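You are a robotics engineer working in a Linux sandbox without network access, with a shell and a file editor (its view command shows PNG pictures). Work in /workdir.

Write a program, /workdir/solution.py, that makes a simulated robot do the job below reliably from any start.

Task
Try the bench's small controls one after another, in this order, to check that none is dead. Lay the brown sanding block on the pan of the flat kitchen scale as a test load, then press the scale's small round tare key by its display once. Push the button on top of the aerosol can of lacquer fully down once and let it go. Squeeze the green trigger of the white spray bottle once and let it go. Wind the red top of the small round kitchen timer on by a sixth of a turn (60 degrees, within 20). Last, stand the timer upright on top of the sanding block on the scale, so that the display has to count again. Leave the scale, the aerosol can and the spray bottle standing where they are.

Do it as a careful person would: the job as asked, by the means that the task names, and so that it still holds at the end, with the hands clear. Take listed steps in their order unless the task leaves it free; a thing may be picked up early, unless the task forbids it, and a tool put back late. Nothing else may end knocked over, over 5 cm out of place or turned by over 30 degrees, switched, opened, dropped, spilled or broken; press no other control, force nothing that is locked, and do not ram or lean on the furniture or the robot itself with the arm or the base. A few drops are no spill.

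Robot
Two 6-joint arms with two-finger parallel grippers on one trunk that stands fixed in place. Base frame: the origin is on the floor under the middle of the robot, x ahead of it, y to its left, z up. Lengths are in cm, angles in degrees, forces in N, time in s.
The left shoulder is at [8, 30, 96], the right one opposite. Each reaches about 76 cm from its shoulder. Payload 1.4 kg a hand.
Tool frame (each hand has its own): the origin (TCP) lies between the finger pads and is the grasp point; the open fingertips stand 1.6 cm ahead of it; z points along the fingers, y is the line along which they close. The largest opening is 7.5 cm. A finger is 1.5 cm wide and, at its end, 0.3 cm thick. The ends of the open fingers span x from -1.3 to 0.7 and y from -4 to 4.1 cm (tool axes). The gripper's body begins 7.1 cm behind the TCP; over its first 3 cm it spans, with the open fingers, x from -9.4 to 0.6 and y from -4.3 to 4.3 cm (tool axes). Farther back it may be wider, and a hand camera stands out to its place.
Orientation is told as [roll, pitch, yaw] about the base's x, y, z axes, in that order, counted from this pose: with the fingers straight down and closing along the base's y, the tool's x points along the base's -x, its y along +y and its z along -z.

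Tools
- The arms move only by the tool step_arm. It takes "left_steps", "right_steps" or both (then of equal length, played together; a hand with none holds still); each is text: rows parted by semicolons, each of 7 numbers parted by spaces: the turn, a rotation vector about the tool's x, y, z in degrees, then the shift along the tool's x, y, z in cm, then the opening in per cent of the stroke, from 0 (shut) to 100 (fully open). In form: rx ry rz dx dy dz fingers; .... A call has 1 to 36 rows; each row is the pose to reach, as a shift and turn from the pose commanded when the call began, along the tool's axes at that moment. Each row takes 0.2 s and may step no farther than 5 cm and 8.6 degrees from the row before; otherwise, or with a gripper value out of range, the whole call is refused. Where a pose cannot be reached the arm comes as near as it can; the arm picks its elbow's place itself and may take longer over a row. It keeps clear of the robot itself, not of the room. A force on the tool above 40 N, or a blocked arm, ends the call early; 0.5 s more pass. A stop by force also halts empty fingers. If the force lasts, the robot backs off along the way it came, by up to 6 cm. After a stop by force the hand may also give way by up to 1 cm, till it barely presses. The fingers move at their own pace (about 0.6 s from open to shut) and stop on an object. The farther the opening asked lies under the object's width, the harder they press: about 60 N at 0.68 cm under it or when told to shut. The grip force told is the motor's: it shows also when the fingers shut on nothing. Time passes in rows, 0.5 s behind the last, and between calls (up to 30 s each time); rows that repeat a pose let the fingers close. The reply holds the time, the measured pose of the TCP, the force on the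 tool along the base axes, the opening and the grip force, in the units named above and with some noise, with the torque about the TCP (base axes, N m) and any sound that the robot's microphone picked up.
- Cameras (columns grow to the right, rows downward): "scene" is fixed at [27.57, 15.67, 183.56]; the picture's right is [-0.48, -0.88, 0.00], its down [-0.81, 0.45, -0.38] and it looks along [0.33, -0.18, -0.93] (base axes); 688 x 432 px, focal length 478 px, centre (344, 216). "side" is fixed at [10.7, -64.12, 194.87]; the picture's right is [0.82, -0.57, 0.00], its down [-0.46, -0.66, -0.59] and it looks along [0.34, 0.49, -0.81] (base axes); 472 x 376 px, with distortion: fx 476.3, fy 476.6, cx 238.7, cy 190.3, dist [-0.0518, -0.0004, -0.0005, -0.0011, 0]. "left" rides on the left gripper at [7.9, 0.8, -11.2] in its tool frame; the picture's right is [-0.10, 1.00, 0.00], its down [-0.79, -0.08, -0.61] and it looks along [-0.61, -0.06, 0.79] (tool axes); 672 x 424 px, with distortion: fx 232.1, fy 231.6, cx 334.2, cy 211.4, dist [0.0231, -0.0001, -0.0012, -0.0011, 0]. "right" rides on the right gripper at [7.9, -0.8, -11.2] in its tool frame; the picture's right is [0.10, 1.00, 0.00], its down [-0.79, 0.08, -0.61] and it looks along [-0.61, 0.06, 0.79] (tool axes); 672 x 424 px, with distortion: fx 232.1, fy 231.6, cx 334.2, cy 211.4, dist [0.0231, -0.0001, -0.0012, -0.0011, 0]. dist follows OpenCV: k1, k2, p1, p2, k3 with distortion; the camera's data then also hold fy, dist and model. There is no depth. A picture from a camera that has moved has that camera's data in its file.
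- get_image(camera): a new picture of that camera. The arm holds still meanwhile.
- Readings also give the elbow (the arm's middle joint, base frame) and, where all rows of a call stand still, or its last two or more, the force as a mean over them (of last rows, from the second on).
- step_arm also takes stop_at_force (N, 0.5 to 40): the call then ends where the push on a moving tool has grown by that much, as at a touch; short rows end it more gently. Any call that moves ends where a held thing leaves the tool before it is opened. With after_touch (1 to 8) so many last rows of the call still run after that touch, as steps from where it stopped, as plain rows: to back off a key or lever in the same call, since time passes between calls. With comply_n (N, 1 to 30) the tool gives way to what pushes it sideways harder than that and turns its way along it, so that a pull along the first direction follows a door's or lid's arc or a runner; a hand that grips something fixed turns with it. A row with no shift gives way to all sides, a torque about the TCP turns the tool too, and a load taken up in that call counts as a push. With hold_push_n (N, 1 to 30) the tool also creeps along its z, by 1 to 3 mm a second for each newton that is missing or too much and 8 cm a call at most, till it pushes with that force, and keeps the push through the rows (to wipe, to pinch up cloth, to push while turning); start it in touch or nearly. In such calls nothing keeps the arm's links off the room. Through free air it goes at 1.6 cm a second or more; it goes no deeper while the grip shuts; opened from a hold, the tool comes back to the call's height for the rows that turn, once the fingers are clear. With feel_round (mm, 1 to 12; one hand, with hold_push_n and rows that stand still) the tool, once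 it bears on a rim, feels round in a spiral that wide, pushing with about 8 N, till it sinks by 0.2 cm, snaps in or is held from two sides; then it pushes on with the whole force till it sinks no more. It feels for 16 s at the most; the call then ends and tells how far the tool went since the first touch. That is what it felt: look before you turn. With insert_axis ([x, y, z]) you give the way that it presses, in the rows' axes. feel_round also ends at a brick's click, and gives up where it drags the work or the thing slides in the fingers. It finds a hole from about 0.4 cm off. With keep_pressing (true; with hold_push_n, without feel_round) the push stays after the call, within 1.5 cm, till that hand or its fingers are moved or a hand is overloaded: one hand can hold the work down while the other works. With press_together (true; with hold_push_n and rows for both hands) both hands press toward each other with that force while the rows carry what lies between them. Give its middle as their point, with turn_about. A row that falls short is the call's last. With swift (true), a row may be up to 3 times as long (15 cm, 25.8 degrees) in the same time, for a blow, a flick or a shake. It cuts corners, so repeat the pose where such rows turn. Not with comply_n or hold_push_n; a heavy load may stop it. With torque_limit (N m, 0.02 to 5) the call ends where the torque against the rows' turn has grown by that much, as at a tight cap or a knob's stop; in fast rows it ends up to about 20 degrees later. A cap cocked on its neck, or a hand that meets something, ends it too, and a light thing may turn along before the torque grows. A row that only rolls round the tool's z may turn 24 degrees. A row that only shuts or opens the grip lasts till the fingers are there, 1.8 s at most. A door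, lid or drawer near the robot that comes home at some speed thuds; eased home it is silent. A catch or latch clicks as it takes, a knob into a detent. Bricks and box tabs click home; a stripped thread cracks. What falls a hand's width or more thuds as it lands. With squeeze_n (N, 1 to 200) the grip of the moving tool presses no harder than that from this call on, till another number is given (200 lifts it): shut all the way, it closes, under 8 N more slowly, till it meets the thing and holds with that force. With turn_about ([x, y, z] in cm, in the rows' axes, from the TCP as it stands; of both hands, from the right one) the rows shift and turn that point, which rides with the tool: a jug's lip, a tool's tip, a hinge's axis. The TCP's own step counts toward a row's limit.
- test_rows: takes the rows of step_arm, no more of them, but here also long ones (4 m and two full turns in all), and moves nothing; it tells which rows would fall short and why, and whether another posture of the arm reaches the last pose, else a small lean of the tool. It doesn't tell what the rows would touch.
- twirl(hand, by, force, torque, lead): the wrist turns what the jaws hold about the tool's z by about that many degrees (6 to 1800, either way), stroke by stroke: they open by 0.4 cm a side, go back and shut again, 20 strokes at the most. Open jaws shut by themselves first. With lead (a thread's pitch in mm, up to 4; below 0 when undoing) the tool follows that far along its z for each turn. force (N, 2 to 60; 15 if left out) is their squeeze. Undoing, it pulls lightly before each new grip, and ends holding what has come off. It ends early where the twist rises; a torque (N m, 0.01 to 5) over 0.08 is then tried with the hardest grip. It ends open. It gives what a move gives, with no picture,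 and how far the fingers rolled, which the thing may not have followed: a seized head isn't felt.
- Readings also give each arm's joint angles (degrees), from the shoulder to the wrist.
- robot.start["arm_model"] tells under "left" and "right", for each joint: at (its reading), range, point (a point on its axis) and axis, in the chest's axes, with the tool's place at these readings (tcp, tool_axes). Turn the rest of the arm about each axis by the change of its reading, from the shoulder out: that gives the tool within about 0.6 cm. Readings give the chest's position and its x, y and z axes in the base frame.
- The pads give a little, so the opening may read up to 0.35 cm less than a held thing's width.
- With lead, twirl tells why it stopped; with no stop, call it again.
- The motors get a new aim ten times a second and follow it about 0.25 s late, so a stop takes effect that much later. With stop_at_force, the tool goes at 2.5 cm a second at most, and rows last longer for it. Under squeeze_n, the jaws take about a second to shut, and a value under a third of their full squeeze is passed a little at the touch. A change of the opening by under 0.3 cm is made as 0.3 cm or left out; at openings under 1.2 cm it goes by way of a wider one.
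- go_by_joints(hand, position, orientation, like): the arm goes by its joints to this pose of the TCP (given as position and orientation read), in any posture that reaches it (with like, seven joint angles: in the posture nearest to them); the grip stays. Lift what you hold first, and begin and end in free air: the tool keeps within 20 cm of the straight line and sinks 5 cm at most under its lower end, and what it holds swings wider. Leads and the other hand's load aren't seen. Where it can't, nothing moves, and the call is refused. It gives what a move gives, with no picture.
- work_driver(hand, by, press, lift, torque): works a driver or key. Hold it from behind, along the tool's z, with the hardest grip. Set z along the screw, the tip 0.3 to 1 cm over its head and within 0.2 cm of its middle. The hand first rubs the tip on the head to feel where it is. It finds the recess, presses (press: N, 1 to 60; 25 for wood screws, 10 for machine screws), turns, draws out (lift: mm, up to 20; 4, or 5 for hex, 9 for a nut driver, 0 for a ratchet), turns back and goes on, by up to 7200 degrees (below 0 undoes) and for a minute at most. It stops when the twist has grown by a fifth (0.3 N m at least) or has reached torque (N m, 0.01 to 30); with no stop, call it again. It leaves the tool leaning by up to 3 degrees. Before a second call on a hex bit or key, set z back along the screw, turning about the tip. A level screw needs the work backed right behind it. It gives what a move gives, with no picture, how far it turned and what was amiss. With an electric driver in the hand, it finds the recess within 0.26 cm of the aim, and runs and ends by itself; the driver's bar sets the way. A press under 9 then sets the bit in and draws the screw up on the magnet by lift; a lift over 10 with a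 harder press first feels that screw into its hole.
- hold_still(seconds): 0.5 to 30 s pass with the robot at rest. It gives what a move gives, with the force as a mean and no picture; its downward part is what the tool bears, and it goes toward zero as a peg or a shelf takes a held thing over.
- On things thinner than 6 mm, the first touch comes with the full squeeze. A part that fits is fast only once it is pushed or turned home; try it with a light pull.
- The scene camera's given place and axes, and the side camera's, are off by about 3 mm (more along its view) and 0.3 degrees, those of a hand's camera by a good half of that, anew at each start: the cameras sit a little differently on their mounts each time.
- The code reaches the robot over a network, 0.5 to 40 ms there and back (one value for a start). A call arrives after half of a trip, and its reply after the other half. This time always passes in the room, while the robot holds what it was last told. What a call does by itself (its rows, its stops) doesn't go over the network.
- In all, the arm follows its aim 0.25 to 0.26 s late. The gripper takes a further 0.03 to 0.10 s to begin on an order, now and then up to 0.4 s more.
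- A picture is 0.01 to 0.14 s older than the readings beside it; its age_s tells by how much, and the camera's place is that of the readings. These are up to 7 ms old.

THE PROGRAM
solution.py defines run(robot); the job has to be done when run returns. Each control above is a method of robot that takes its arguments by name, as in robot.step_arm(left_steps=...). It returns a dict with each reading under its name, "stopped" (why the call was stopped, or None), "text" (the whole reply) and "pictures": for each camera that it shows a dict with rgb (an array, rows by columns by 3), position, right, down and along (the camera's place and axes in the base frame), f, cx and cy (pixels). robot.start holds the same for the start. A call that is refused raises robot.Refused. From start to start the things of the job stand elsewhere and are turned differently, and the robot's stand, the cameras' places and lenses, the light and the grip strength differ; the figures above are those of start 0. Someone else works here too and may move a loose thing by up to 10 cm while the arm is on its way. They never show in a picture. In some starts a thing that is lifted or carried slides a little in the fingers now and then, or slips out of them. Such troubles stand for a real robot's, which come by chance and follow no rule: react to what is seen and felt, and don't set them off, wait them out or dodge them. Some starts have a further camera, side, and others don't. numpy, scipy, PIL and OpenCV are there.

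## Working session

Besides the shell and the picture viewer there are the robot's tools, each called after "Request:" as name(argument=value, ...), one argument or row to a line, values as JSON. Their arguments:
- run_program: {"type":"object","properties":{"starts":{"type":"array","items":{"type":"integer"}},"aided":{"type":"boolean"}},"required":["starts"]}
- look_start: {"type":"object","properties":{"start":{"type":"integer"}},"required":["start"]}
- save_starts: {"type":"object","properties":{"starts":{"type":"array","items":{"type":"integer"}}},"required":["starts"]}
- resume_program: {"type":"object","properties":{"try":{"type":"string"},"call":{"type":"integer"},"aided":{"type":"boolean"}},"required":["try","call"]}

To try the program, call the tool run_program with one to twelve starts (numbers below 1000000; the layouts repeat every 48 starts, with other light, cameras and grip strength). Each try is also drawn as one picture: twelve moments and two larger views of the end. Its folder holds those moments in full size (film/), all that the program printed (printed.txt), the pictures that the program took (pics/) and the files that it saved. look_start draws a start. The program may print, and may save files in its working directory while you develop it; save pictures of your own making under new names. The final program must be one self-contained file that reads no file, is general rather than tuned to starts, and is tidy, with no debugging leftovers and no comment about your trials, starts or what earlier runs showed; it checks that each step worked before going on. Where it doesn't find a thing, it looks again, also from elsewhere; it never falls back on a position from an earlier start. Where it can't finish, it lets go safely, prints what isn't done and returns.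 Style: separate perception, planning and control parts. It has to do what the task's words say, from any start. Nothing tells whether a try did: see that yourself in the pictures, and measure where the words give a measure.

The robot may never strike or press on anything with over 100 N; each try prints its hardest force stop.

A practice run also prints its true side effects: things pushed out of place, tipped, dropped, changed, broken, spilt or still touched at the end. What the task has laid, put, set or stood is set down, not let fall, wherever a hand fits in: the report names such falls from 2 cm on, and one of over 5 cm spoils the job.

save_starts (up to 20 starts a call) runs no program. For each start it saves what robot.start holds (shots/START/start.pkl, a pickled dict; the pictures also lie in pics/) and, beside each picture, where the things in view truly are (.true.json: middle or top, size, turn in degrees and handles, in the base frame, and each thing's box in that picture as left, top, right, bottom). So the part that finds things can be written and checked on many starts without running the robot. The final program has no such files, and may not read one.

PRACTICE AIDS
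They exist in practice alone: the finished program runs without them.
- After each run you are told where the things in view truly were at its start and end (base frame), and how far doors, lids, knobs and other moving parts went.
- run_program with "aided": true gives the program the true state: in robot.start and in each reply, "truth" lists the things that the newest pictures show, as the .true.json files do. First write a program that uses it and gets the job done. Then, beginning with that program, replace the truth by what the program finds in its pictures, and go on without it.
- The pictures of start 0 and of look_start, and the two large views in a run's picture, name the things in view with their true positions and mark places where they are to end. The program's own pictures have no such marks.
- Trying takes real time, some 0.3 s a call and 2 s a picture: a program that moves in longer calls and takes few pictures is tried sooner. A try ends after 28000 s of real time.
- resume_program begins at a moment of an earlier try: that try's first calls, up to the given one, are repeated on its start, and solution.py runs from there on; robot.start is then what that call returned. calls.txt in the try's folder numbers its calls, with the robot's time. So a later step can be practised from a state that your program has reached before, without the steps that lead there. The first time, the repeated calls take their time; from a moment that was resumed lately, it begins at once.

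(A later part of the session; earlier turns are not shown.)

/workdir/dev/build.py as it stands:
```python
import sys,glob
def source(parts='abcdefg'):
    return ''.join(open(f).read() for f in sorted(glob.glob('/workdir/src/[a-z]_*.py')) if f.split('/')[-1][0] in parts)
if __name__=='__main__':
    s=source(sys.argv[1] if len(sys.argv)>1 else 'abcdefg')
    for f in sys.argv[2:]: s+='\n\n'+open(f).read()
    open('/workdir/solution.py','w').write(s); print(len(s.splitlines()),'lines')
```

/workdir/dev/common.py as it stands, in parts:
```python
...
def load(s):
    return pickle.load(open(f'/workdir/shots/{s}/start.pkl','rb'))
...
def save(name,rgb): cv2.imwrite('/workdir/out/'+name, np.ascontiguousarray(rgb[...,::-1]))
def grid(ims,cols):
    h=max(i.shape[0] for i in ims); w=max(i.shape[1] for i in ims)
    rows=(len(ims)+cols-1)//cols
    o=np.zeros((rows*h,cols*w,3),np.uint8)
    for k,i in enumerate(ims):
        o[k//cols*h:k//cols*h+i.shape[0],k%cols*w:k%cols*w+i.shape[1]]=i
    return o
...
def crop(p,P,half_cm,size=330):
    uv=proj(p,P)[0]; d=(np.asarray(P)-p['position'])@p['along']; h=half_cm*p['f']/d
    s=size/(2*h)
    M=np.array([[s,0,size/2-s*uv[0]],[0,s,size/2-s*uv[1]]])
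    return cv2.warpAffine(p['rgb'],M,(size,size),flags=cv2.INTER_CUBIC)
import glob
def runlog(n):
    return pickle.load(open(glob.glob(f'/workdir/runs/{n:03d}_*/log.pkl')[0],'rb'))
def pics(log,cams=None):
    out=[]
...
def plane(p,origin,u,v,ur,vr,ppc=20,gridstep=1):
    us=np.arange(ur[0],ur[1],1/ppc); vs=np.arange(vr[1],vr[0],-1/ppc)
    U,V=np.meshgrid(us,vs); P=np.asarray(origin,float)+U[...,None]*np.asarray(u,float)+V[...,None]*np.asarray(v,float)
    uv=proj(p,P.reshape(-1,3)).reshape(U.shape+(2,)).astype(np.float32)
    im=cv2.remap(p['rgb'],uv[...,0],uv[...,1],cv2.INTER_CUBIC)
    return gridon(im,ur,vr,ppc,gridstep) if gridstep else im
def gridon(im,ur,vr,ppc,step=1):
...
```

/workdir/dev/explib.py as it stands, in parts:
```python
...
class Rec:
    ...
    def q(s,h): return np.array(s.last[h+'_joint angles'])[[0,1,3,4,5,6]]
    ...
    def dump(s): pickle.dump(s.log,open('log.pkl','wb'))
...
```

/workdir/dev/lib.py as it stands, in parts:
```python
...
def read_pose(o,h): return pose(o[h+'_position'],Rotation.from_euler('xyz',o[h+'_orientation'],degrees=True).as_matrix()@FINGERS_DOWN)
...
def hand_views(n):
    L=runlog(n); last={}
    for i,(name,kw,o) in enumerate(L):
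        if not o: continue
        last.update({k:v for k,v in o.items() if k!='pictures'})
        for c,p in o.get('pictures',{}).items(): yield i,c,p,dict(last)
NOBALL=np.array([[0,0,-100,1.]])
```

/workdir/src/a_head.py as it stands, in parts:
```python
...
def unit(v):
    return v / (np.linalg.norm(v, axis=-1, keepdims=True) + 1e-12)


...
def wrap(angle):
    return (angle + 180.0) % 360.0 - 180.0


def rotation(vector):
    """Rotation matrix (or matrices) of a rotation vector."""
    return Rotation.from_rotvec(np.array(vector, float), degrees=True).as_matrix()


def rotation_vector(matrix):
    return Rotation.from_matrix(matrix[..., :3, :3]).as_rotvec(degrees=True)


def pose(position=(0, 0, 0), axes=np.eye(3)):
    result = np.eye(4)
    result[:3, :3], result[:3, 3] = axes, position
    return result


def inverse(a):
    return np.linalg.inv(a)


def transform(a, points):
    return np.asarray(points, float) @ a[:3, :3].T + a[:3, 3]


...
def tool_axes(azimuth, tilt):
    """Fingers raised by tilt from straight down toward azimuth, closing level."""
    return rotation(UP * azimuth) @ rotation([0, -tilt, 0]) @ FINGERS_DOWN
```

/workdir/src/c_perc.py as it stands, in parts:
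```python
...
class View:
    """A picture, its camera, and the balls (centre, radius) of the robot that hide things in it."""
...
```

View /workdir/out/z.png

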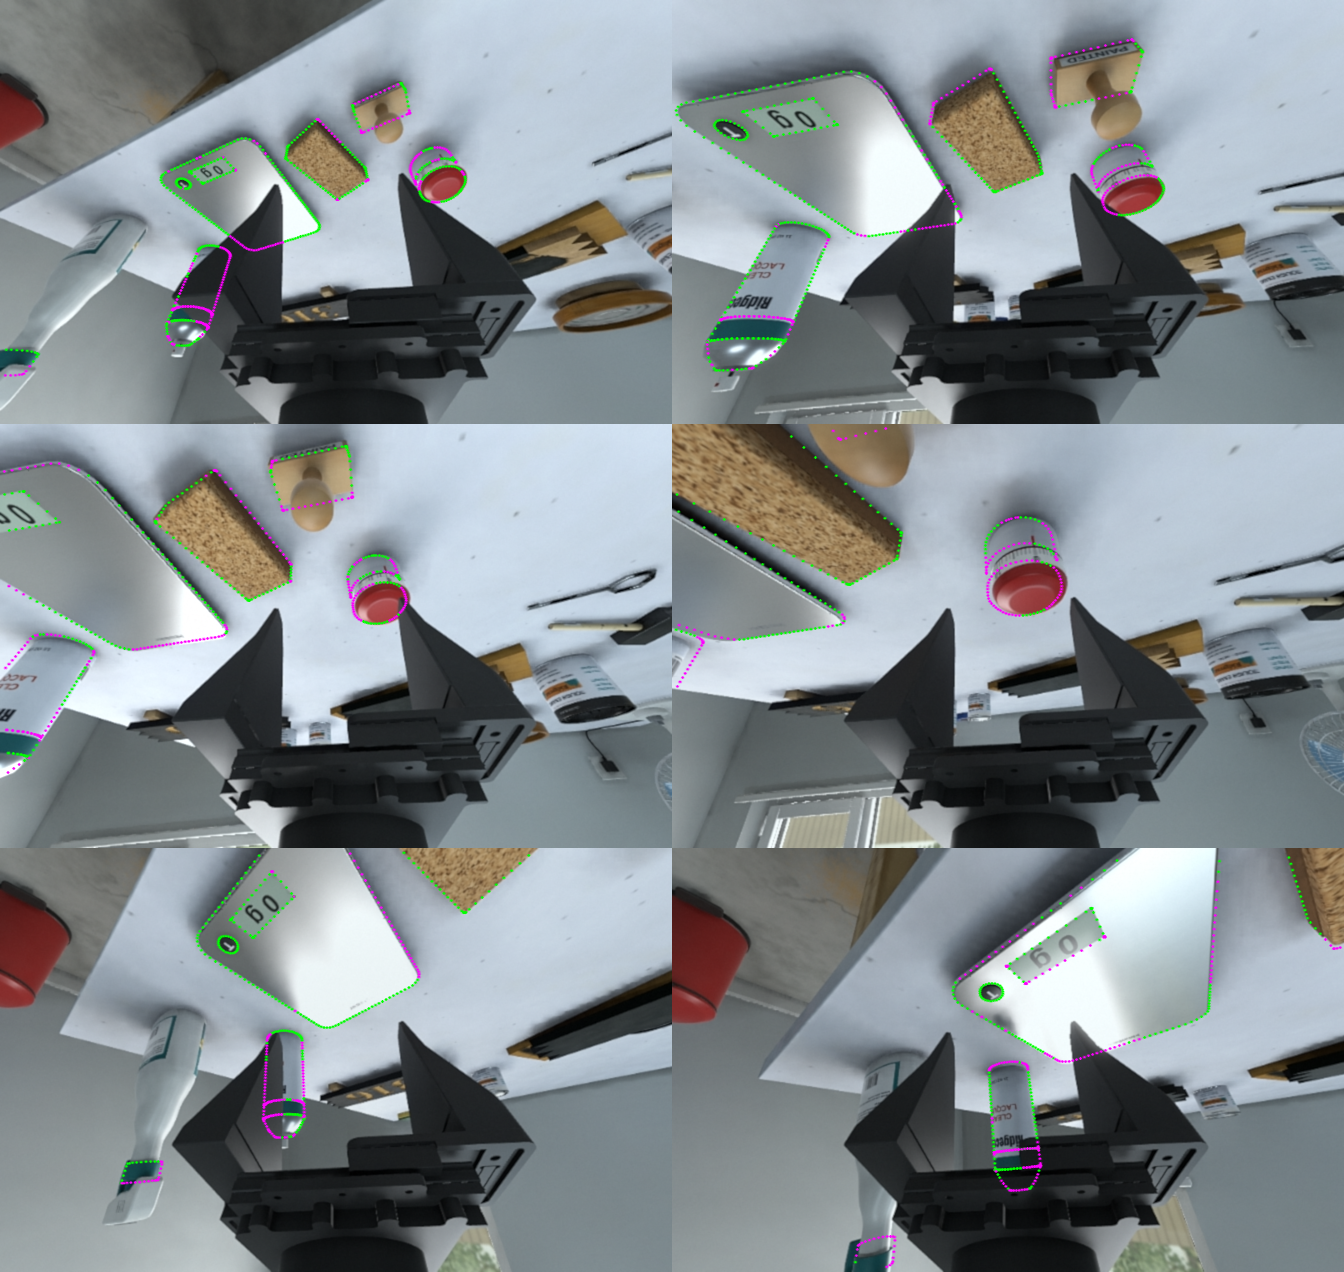

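```bash
cd /workdir; cat > src/d_arm.py <<'E'
# =============================================================================
# Planning
# =============================================================================

def signed_angle(a, b, axis):
    """The angle about an axis from a to b."""
    return np.degrees(np.arctan2(dot(np.cross(a, b), axis), dot(a, b) - dot(a, axis) * dot(b, axis)))


def spun(axis, angles, vectors):
    return (rotation(np.outer(angles, axis)) @ vectors[..., None])[..., 0]


class Arm:
    """Kinematics of one arm, for many postures (rows of six joint angles) at a time."""

    JOINTS = [0, 1, 3, 4, 5, 6]
    STIFFNESS = np.array([80.0, 80.0, 80.0, 10.0, 10.0, 10.0])  # N m per radian

    def __init__(self, start, hand):
        model = {key: np.array(value, float) for key, value in start["arm_model"][hand].items()}
        chest = pose(start["chest position"], np.array(start["chest axes"]).T)
        self.zero, self.limits = model["at"][self.JOINTS], model["range"][self.JOINTS]
        self.points = transform(chest, model["point"][self.JOINTS])
        self.axes = unit(model["axis"][self.JOINTS] @ chest[:3, :3].T)
        self.tool = chest @ pose(model["tcp"], Rotation.from_matrix(model["tool_axes"].T).as_matrix())
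        self.wrist = self.points[4] + dot(self.points[5] - self.points[4], self.axes[4]) * self.axes[4]
        upper, fore = np.diff(self.points[1:4], axis=0)
        self.straight = self.zero[2] - signed_angle(upper, fore, self.axes[1])

    def links(self, postures):
        """How each of the six links has moved from where the model gives it."""
        change = np.atleast_2d(postures) - self.zero
        links = np.tile(np.eye(4), (len(change), 6, 1, 1))
        turns = rotation((change[..., None] * self.axes).reshape(-1, 3)).reshape(-1, 6, 3, 3)
        links[..., :3, :3] = turns
        links[..., :3, 3] = self.points - (turns @ self.points[..., None])[..., 0]
        for k in range(1, 6):
            links[:, k] = links[:, k - 1] @ links[:, k]
        return links

    def poses(self, postures):
        return self.links(postures)[:, 5] @ self.tool

    def postures(self, poses):
        """The postures that reach the poses; NaN where a pose is too far."""
        motion = np.reshape(poses, (-1, 4, 4)) @ inverse(self.tool)
        base, shoulder, elbow, bend = self.points[:4]
        swing_axis, pitch_axis, _, _, side_axis, roll_axis = self.axes
        wrist = motion[:, :3, :3] @ self.wrist + motion[:, :3, 3]
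        swing = signed_angle(self.wrist - base, wrist - base, swing_axis)
        wrist = base + spun(swing_axis, -swing, wrist - base)
        ahead, aside = (spun(swing_axis, -swing, motion[:, :3, :3] @ v) for v in (roll_axis, side_axis))
        pitch = signed_angle(roll_axis, ahead, pitch_axis)
        ahead, aside = spun(pitch_axis, -pitch, ahead), spun(pitch_axis, -pitch, aside)
        side = signed_angle(roll_axis, ahead, side_axis)
        roll = signed_angle(side_axis, spun(side_axis, -side, aside), roll_axis)
        span = wrist - spun(pitch_axis, pitch, self.wrist - bend) - shoulder
        upper, fore = elbow - shoulder, bend - elbow
        cosine = (dot(span, span) - upper @ upper - fore @ fore) / 2 / np.sqrt((upper @ upper) * (fore @ fore))
        fold = np.degrees(np.arccos(cosine.clip(-1, 1))) + self.straight - self.zero[2]
        lift = signed_angle(upper + spun(pitch_axis, fold, fore), span, pitch_axis)
        result = self.zero + np.c_[swing, lift, fold, pitch - lift - fold, side, roll]
        result[:, [0, 3, 5]] = wrap(result[:, [0, 3, 5]])
        result[np.abs(cosine) > 1] = np.nan
        return result

    def slack(self, postures):
        """Degrees left to the nearest joint limit or to a stretched elbow."""
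        room = np.minimum(postures - self.limits[:, 0], self.limits[:, 1] - postures)
        room[:, 2] = np.minimum(room[:, 2], (postures[:, 2] - self.straight - 12) / 2)
        return np.nan_to_num(room.min(1), nan=-90.0)

    def straining(self, posture, force, at):
        """The posture to command so that the soft arm, held at posture, exerts a force at a point."""
        links = self.links(posture)[0]
        axes = (links[:, :3, :3] @ self.axes[..., None])[..., 0]
        points = (links[:, :3, :3] @ self.points[..., None])[..., 0] + links[:, :3, 3]
        return posture + np.degrees(np.cross(axes, (at - points) / 100) @ force / self.STIFFNESS)


E
cat > dev/e8.py <<'E'
import pickle
def run(robot):
    log=[('start',{},robot.start)]; S=robot.start
    def call(n,**k):
        try: o=getattr(robot,n)(**k)
        except robot.Refused as e: print('refused',n,k,e); return
        log.append((n,k,o))
        if o.get('stopped'): print(o['stopped'],k)
        return o
    arms={h:Arm(S,h) for h in HANDS}
    def go(h,p,az,tilt,cams=None,roll=0):
        R=tool_axes(az,tilt)@rotation([0,0,roll]); q=arms[h].postures(pose(p,R))
        if arms[h].slack(q)[0]<1: print('skip',h,p,az,tilt,q.round()); return
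        call('go_by_joints',hand=h,position=list(map(float,p)),orientation=list(Rotation.from_matrix(R@FINGERS_DOWN).as_euler('xyz',degrees=True)))
        call('hold_still',seconds=.5)
        for c in cams or [h]: call('get_image',camera=c)
    T={t['name']:np.array(t['centre']) for t in S['truth'] if 'centre' in t}
    c=T['kitchen scale']; c[2]=0; b=T['sanding block']; b[2]=0; t=T['kitchen timer']; t[2]=0
    L='left'; Rr='right'
    go(L,[38,30,101],0,5)
    go(L,b+[0,0,98],0,25); go(L,b+[0,0,98],-40,25); go(L,b+[0,0,98],-80,20); go(L,b+[0,0,98],30,35);go(L,b+[0,0,98],0,25)
    go(L,c+[0,3,98],-30,45); go(L,c+[0,3,95],-10,45); go(L,c+[0,3,95],-55,45)
    go(L,t+[-3,0,100],-10,50); go(L,t+[-3,0,100],-45,50); go(L,t+[-3,0,100],20,50); go(L,t+[-1,0,97],-20,60)
    go(L,[30,35,104],0,15)
    go(Rr,[27,-28,101],10,5)
    go(Rr,c+[-20,-6,100],20,10); go(Rr,c+[-12,-6,97],30,20); go(Rr,c+[-9,-5.5,92],30,25); go(Rr,c+[-9,-3,95],60,25); go(Rr,c+[-9,-3,95],0,25)
    go(Rr,c+[-3,0,100],35,50); go(Rr,c+[3,-10,108],10,55); go(Rr,c+[8,-14,110],0,70);go(Rr,c+[8,-14,110],-15,85)
    go(Rr,c+[-15,-14,112],0,60)
    go(Rr,c+[-16,-27,112],0,60);go(Rr,c+[-14,-27,112],0,75); go(Rr,c+[-12,-27,110],0,85);  go(Rr,c+[-14,-27,104],0,70); go(Rr,c+[-14,-27,104],25,70); go(Rr,c+[-14,-27,104],-25,70)
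    go(Rr,[30,-30,108],0,30)
    if abs(c[0]-60)<1 and abs(c[1])<1:
        go(Rr,[33,-8,120],75,80)
        for az,tilt in((0,20),(-60,20),(60,20),(-60,70),(0,70)): go(L,[36,14,105],az,tilt,[Rr,'scene','side'])
    pickle.dump(log,open('log.pkl','wb'))
E
python3 - <<'E'
import sys; sys.path.insert(0,'/workdir/dev')
from lib import *
import time
for s in(0,13):
  st=load(s)
  for h in HANDS:
    a=Arm(st,h); q=np.random.uniform([-90,-40,25,-88,5,-118],[90,100,170,88,175,118],(2000,6))
    t=time.time(); P=a.poses(q); q2=a.postures(P); print(a.straight,np.nanpercentile(np.abs(q2-q).max(1),[50,80,95]),time.time()-t)
E
python3 dev/build.py abd dev/e8.py
```

```text
13.76610664759518 [0.01 0.02 0.06] 0.01034092903137207
13.763507292914326 [0.01 0.02 0.1 ] 0.007109165191650391
13.756724805752057 [  0.01   0.02 179.82] 0.006792545318603516
13.775093296080684 [  0.02   0.03 179.79] 0.006392002105712891
311 lines
```

Request:
run_program(
  starts=[0,9,23],
  aided=true,
)

```text
start 0: the program ran to its end; ended at 68 s after 107 calls; force stops 0; side effects: none; picture: runs/014_start0/film.png
truly, at the start (base frame, cm): sanding block middle [57.6, 15.8, 81.5], turned 18.0 degrees; kitchen scale pan top [61.8, 0.0, 81.8], turned -90.0 degrees; kitchen scale tare button middle [51.4, -5.5, 81.9], slid to -0.0 (shut 0.0, open 0.2); lacquer spray button middle [70.0, -18.0, 99.2], slid to -0.0 (shut 0.0, open 0.3); spray bottle trigger middle [55.0, -29.9, 102.5], turned to -0.0 degrees (shut 0.0, open 20.0); dial middle [65.3, 30.0, 84.8], turned to 0.0 degrees (shut 0.0, open 355.0); kitchen timer middle [65.3, 30.0, 81.7], turned -104.0 degrees; rubber stamp middle [53.0, 25.0, 83.9], turned -90.0 degrees; spray bottle middle [55.0, -26.3, 93.5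], turned 90.0 degrees; kitchen scale middle [60.0, 0.0, 80.9], turned -90.0 degrees; middle table drawer middle [66.1, 50.0, 70.1], slid to 0.0 (shut 0.0, open 32.0); lacquer spray can middle [70.0, -18.0, 89.0], turned -90.0 degrees; right table drawer middle [66.1, -0.5, 70.1], slid to 0.0 (shut 0.0, open 32.0)
truly, at the end (base frame, cm): sanding block middle [57.6, 15.8, 81.5], turned 18.0 degrees; kitchen scale pan top [61.8, 0.0, 81.8], turned -90.0 degrees; kitchen scale tare button middle [51.4, -5.5, 81.9], slid to -0.0 (shut 0.0, open 0.2); lacquer spray button middle [70.0, -18.0, 99.2], slid to -0.0 (shut 0.0, open 0.3); spray bottle trigger middle [55.0, -29.9, 102.5], turned to -0.0 degrees (shut 0.0, open 20.0); dial middle [65.3, 30.0, 84.8], turned to 0.0 degrees (shut 0.0, open 355.0); kitchen timer middle [65.3, 30.0, 81.7], turned -104.0 degrees; rubber stamp middle [53.0, 25.0, 83.9], turned -90.0 degrees; kitchen scale middle [60.0, 0.0, 80.9], turned -90.0 degrees; spray bottle middle [55.0, -26.3, 93.5], turned 90.0 degrees
truly, parts that move: kitchen scale tare button slides from 0 (shut) to 2 (open) mm: -0 at the start, -0 to -0 on the way, -0 at the end; lacquer spray button slides from 0 (shut) to 3 (open) mm: -0 at the start, -0 to -0 on the way, -0 at the end; spray bottle trigger turns from 0 (shut) to 20 (open) degrees: -0 at the start, -0 to -0 on the way, -0 at the end; dial turns from 0 (shut) to 355 (open) degrees: 0 at the start, 0 to 0 on the way, 0 at the end; middle table drawer slides from 0 (shut) to 320 (open) mm: 0 at the start, 0 to 0 on the way, 0 at the end; right table drawer slides from 0 (shut) to 320 (open) mm: 0 at the start, 0 to 0 on the way, 0 at the end
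skip left [57.6 15.8 98. ] 0 25 [[nan nan nan nan nan nan]]
skip left [57.6 15.8 98. ] -40 25 [[nan nan nan nan nan nan]]
skip left [57.6 15.8 98. ] -80 20 [[nan nan nan nan nan nan]]
skip left [57.6 15.8 98. ] 0 25 [[nan nan nan nan nan nan]]
skip left [36, 14, 105] 60 20 [[ 31.  18.  66.  96. 110.  91.]]

start 9: the program ran to its end; ended at 73 s after 116 calls; force stops 0; side effects: none; picture: runs/014_start9/film.png
truly, at the start (base frame, cm): sanding block middle [49.1, 16.8, 81.5], turned -7.0 degrees; kitchen scale pan top [61.8, 0.0, 81.8], turned -90.0 degrees; kitchen scale tare button middle [51.4, -5.5, 81.9], slid to -0.0 (shut 0.0, open 0.2); lacquer spray button middle [70.0, -18.0, 99.2], slid to -0.0 (shut 0.0, open 0.3); spray bottle trigger middle [55.0, -29.9, 102.5], turned to -0.0 degrees (shut 0.0, open 20.0); dial middle [69.6, 26.1, 84.8], turned to 0.0 degrees (shut 0.0, open 355.0); kitchen timer middle [69.6, 26.1, 81.7], turned -135.0 degrees; rubber stamp middle [53.0, 25.0, 83.9], turned -90.0 degrees; spray bottle middle [55.0, -26.3, 93.5], turned 90.0 degrees; kitchen scale middle [60.0, 0.0, 80.9], turned -90.0 degrees; middle table drawer middle [66.1, 50.0, 70.1], slid to 0.0 (shut 0.0, open 32.0); lacquer spray can middle [70.0, -18.0, 89.0], turned -90.0 degrees; right table drawer middle [66.1, -0.5, 70.1], slid to 0.0 (shut 0.0, open 32.0)
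truly, at the end (base frame, cm): sanding block middle [49.1, 16.8, 81.5], turned -7.0 degrees; kitchen scale pan top [61.8, 0.0, 81.8], turned -90.0 degrees; kitchen scale tare button middle [51.4, -5.5, 81.9], slid to -0.0 (shut 0.0, open 0.2); lacquer spray button middle [70.0, -18.0, 99.2], slid to -0.0 (shut 0.0, open 0.3); spray bottle trigger middle [55.0, -29.9, 102.5], turned to -0.0 degrees (shut 0.0, open 20.0); dial middle [69.6, 26.1, 84.8], turned to 0.0 degrees (shut 0.0, open 355.0); kitchen timer middle [69.6, 26.1, 81.7], turned -135.0 degrees; rubber stamp middle [53.0, 25.0, 83.9], turned -90.0 degrees; kitchen scale middle [60.0, 0.0, 80.9], turned -90.0 degrees; spray bottle middle [55.0, -26.3, 93.5], turned 90.0 degrees
truly, parts that move: kitchen scale tare button slides from 0 (shut) to 2 (open) mm: -0 at the start, -0 to -0 on the way, -0 at the end; lacquer spray button slides from 0 (shut) to 3 (open) mm: -0 at the start, -0 to -0 on the way, -0 at the end; spray bottle trigger turns from 0 (shut) to 20 (open) degrees: -0 at the start, -0 to -0 on the way, -0 at the end; dial turns from 0 (shut) to 355 (open) degrees: 0 at the start, 0 to 0 on the way, 0 at the end; middle table drawer slides from 0 (shut) to 320 (open) mm: 0 at the start, 0 to 0 on the way, 0 at the end; right table drawer slides from 0 (shut) to 320 (open) mm: 0 at the start, 0 to 0 on the way, 0 at the end
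skip left [ 66.6  26.1 100. ] -45 50 [[nan nan nan nan nan nan]]
skip left [36, 14, 105] 60 20 [[ 31.  18.  66.  96. 110.  91.]]

start 23: the program ran to its end; ended at 72 s after 113 calls; force stops 0; side effects: none; picture: runs/014_start23/film.png
truly, at the start (base frame, cm): sanding block middle [50.0, 15.5, 81.5], turned -177.0 degrees; kitchen scale pan top [61.8, 0.0, 81.8], turned -90.0 degrees; kitchen scale tare button middle [51.4, -5.5, 81.9], slid to -0.0 (shut 0.0, open 0.2); lacquer spray button middle [70.0, -18.0, 99.2], slid to -0.0 (shut 0.0, open 0.3); spray bottle trigger middle [55.0, -29.9, 102.5], turned to -0.0 degrees (shut 0.0, open 20.0); dial middle [70.9, 21.4, 84.8], turned to 0.0 degrees (shut 0.0, open 355.0); kitchen timer middle [70.9, 21.4, 81.7], turned 151.0 degrees; rubber stamp middle [53.0, 25.0, 83.9], turned -90.0 degrees; spray bottle middle [55.0, -26.3, 93.5], turned 90.0 degrees; kitchen scale middle [60.0, 0.0, 80.9], turned -90.0 degrees; middle table drawer middle [66.1, 50.0, 70.1], slid to 0.0 (shut 0.0, open 32.0); lacquer spray can middle [70.0, -18.0, 89.0], turned -90.0 degrees; right table drawer middle [66.1, -0.5, 70.1], slid to 0.0 (shut 0.0, open 32.0)
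truly, at the end (base frame, cm): sanding block middle [50.0, 15.5, 81.5], turned -177.0 degrees; kitchen scale pan top [61.8, 0.0, 81.8], turned -90.0 degrees; kitchen scale tare button middle [51.4, -5.5, 81.9], slid to -0.0 (shut 0.0, open 0.2); lacquer spray button middle [70.0, -18.0, 99.2], slid to -0.0 (shut 0.0, open 0.3); spray bottle trigger middle [55.0, -29.9, 102.5], turned to -0.0 degrees (shut 0.0, open 20.0); dial middle [70.9, 21.4, 84.8], turned to 0.0 degrees (shut 0.0, open 355.0); kitchen timer middle [70.9, 21.4, 81.7], turned 151.0 degrees; rubber stamp middle [53.0, 25.0, 83.9], turned -90.0 degrees; kitchen scale middle [60.0, 0.0, 80.9], turned -90.0 degrees; spray bottle middle [55.0, -26.3, 93.5], turned 90.0 degrees
truly, parts that move: kitchen scale tare button slides from 0 (shut) to 2 (open) mm: -0 at the start, -0 to -0 on the way, -0 at the end; lacquer spray button slides from 0 (shut) to 3 (open) mm: -0 at the start, -0 to -0 on the way, -0 at the end; spray bottle trigger turns from 0 (shut) to 20 (open) degrees: -0 at the start, -0 to -0 on the way, -0 at the end; dial turns from 0 (shut) to 355 (open) degrees: 0 at the start, 0 to 0 on the way, 0 at the end; middle table drawer slides from 0 (shut) to 320 (open) mm: 0 at the start, 0 to 0 on the way, 0 at the end; right table drawer slides from 0 (shut) to 320 (open) mm: 0 at the start, 0 to 0 on the way, 0 at the end
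skip left [ 67.9  21.4 100. ] -45 50 [[nan nan nan nan nan nan]]
skip left [ 67.9  21.4 100. ] 20 50 [[nan nan nan nan nan nan]]
skip left [36, 14, 105] 60 20 [[ 31.  18.  66.  96. 110.  91.]]
```

```bash
cd /workdir; python3 - <<'E'
import re
s=open('dev/common.py').read()
s=s.replace("""def runlog(n):
    return pickle.load(open(glob.glob(f'/workdir/runs/{n:03d}_*/log.pkl')[0],'rb'))""","""def runlog(n):
    n,s=n if isinstance(n,tuple) else (n,'*')
    return pickle.load(open(glob.glob(f'/workdir/runs/{n:03d}_start{s}/log.pkl')[0],'rb'))""")
open('dev/common.py','w').write(s)
E
python3 - <<'E'
import sys; sys.path.insert(0,'/workdir/dev')
from lib import *
V=[x for x in hand_views((14,9))]
print([(i,c[:2]) for i,c,p,l in V])
ims=[]
for i,c,p,l in V[-12:]:
    H=read_pose(l,'left')
    if c=='right':
        ims.append(crop(p,transform(H,[-1,0,-8]),17,500)[::-1,::-1])
for i,c,p,l in V[-12:]:
    H=read_pose(l,'left')
    if c=='side':
        ims.append(crop(p,transform(H,[-1,0,-8]),22,500))
save('z.png',grid(ims,4))
E
```

```text
[(0, 'sc'), (0, 'ri'), (0, 'le'), (0, 'si'), (3, 'le'), (6, 'le'), (9, 'le'), (12, 'le'), (15, 'le'), (18, 'le'), (21, 'le'), (24, 'le'), (27, 'le'), (30, 'le'), (33, 'le'), (36, 'le'), (39, 'le'), (42, 'ri'), (45, 'ri'), (48, 'ri'), (51, 'ri'), (54, 'ri'), (57, 'ri'), (60, 'ri'), (63, 'ri'), (66, 'ri'), (69, 'ri'), (72, 'ri'), (75, 'ri'), (78, 'ri'), (81, 'ri'), (84, 'ri'), (87, 'ri'), (90, 'ri'), (93, 'ri'), (96, 'ri'), (99, 'ri'), (100, 'sc'), (101, 'si'), (104, 'ri'), (105, 'sc'), (106, 'si'), (109, 'ri'), (110, 'sc'), (111, 'si'), (114, 'ri'), (115, 'sc'), (116, 'si')]
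```

View /workdir/out/z.png

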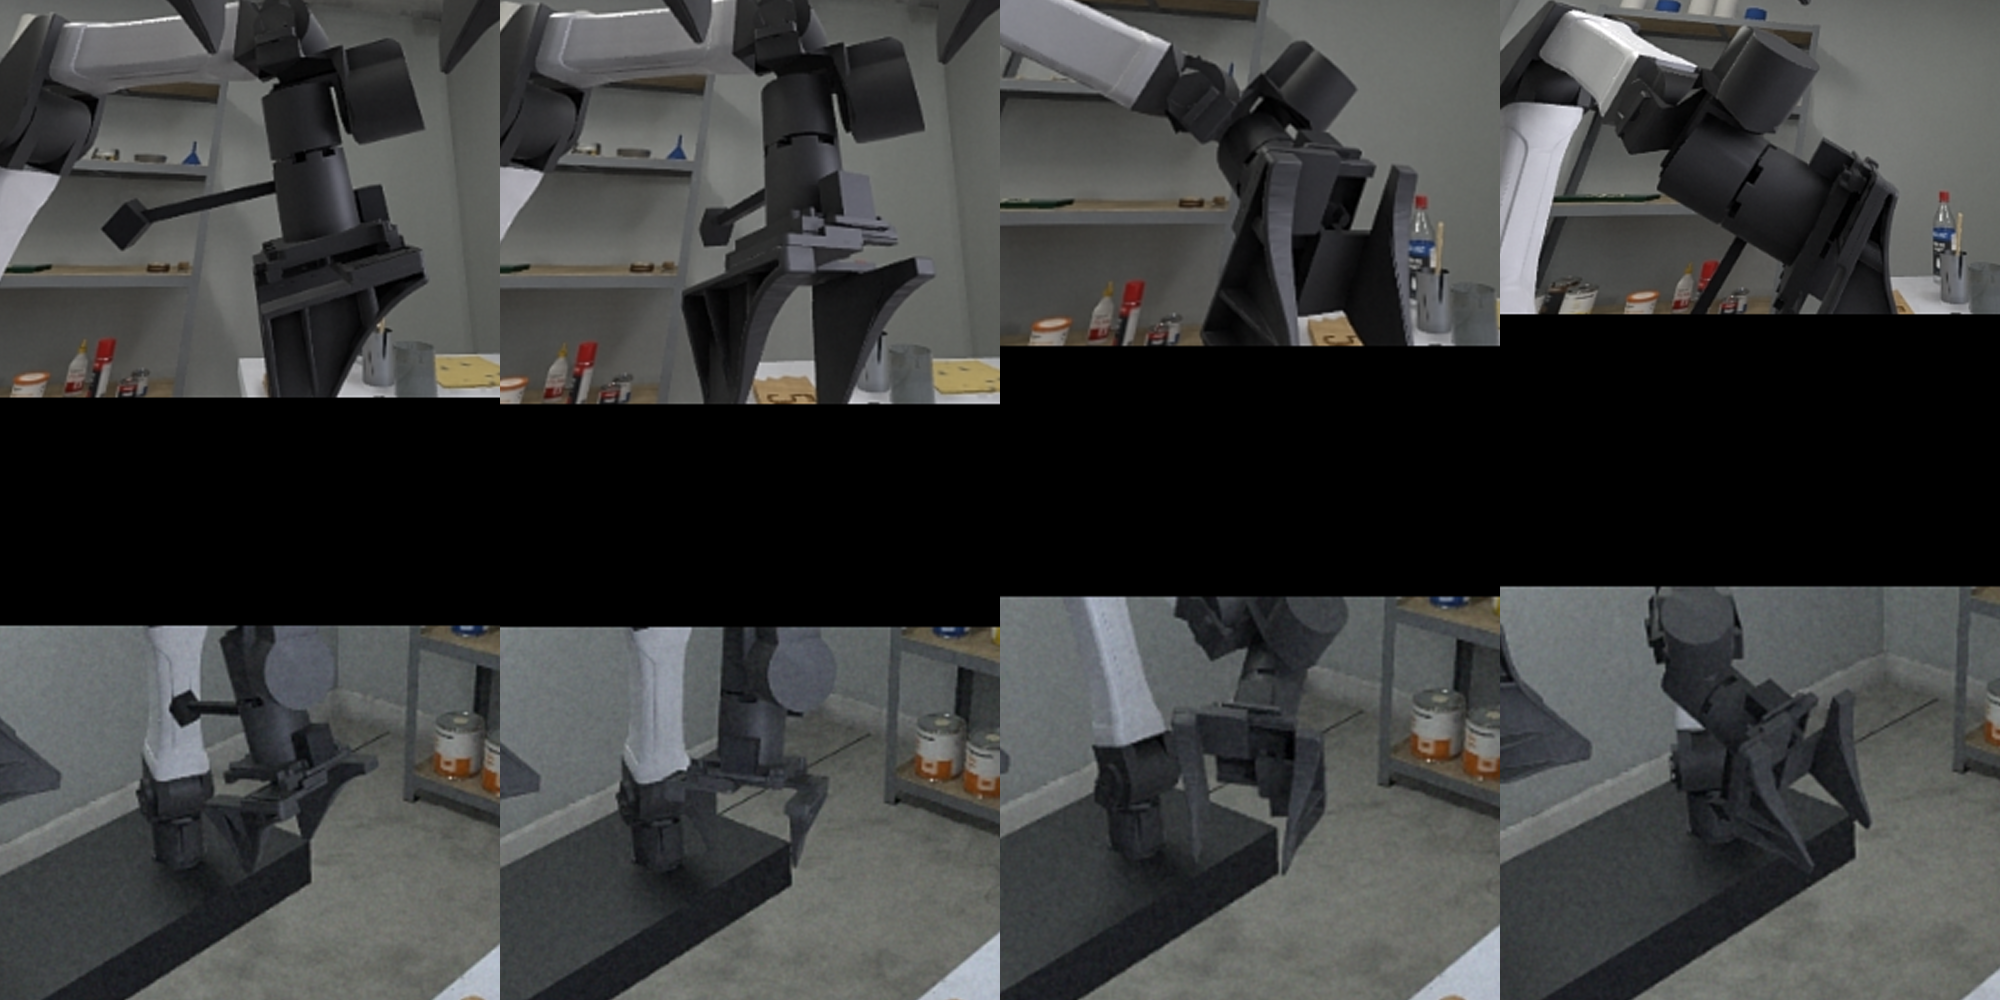

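```bash
cd /workdir; python3 - <<'E'
import sys; sys.path.insert(0,'/workdir/dev')
from lib import *
ims=[]
for run in((14,9),(14,23)):
    V=[x for x in hand_views(run)]
    i,c,p,l=V[-12]; H=read_pose(l,'left')
    ims.append(plane(p,transform(H,[0,0,0]),-H[:3,0],-H[:3,2],(-12,16),(-3,29),24))
    if run[1]==9:
        i,c,p,l=V[-6]; H=read_pose(l,'left')
        i,c,p,l=V[-4]; H=read_pose(l,'left')
        ims.append(plane(p,transform(H,[-3,0,0]),H[:3,1],-H[:3,2],(-10,10),(-3,29),24))
save('z.png',grid(ims,3))
E
```

```text
(no output)
```

View /workdir/out/z.png

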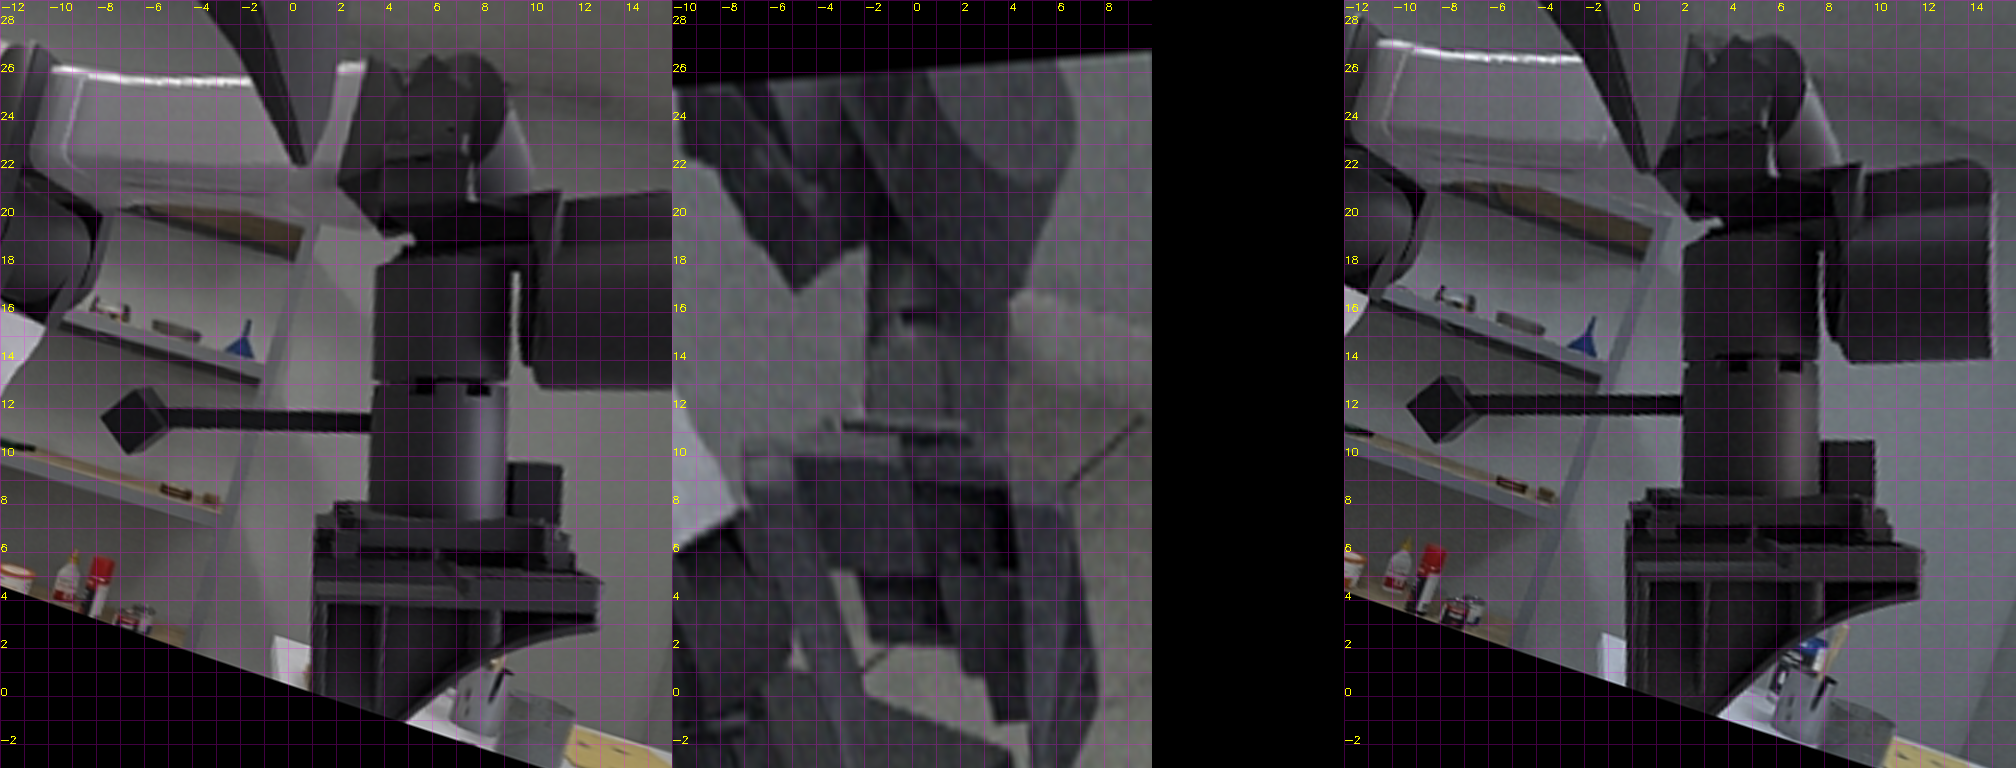

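```bash
cd /workdir; python3 - <<'E'
import sys; sys.path.insert(0,'/workdir/dev')
from lib import *
ims=[]
V=[x for x in hand_views((14,9))]
def br(p): 
    p=dict(p); p['rgb']=(255*(p['rgb']/255.)**.55).astype(np.uint8); return p
i,c,p,l=V[4]; H=read_pose(l,'left'); p=br(p)
ims.append(plane(p,transform(H,[0,3.75,0]),-H[:3,0],-H[:3,2],(-2,12),(-3,9),40))
ims.append(plane(p,transform(H,[0,-3.75,0]),-H[:3,0],-H[:3,2],(-2,12),(-3,9),40))
ims.append(plane(p,transform(H,[0.7,0,0]),H[:3,1],-H[:3,2],(-8,8),(-3,9),40))
i,c,p,l=[x for x in hand_views(10) if x[0]==47][0]; H=read_pose(l,c); p=br(p)
ims.append(plane(p,transform(H,[0.7,0,0]),H[:3,1],-H[:3,2],(-8,8),(-3,9),40))
save('z.png',grid(ims,2))
E
```

```text
(no output)
```

View /workdir/out/z.png

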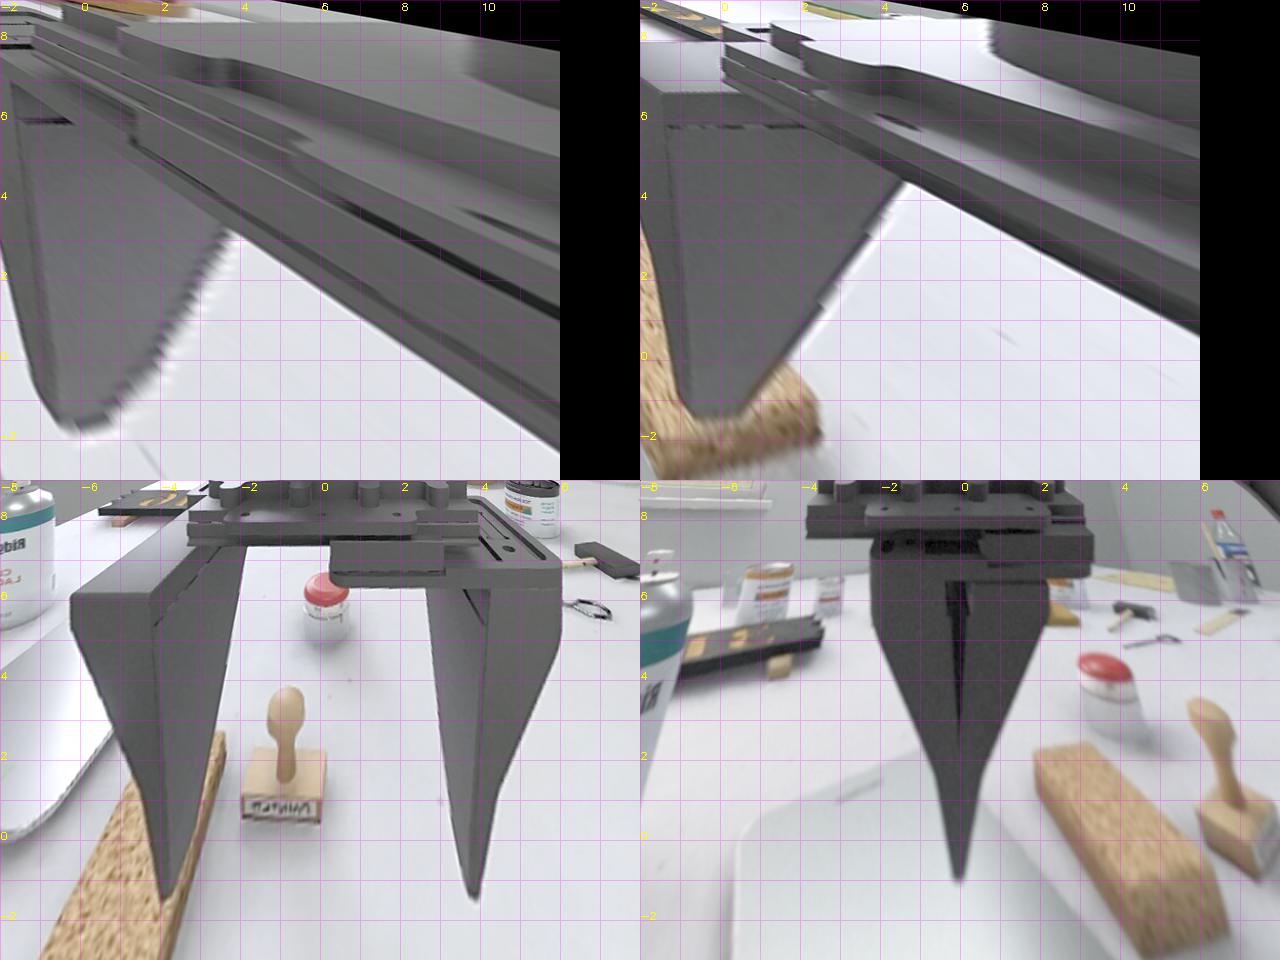

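```bash
cd /workdir; python3 - <<'E'
import sys; sys.path.insert(0,'/workdir/dev')
from lib import *
ims=[]
for h in HANDS:
    A=[];rel=[];F=[]
    for s in range(60):
        st=load(s); p=st['pictures'][h]; H=read_pose(st,h)
        v=View(p,NOBALL); r=inverse(H)@v.camera; rel.append(np.r_[r[:3,3],rotation_vector(r)]); F.append([p['f'],p['cx'],p['cy'],*p['rgb'].shape[:2],p['dist'][0]])
        im=plane(p,transform(H,[0.7,0,0]),H[:3,1],-H[:3,2],(-7,7),(-3,8),50,0).astype(float)
        A.append(im/np.median(im))
    print(np.mean(rel,0),np.std(rel,0)); print(np.min(F,0),np.max(F,0))
    A=np.array(A)
    ims.append(gridon(np.clip(255*(A.mean(0)/A.mean(0).max())**.7,0,255).astype(np.uint8),(-7,7),(-3,8),50))
    ims.append(grid([np.clip(110*a[330:520,60:260]**.7,0,255).astype(np.uint8) for a in A[:12]],4))
    for im in ims[-1:]:
        for k in range(4): cv2.line(im,(k*200+100,0),(k*200+100,600),(255,0,255))
        for k in range(3): cv2.line(im,(0,k*190+145),(800,k*190+145),(255,0,255))
save('z.png',grid(ims,2))
E
```

```text
[  7.89   0.76 -11.26 -28.46 -31.37  91.77] [0.07 0.07 0.02 0.06 0.07 0.05]
[232.1  334.2  211.4  424.   672.     0.02] [232.1  334.2  211.4  424.   672.     0.02]
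[  7.89  -0.77 -11.32 -30.58 -27.73  81.11] [0.07 0.07 0.02 0.06 0.07 0.06]
[232.1  334.2  211.4  424.   672.     0.02] [232.1  334.2  211.4  424.   672.     0.02]
```

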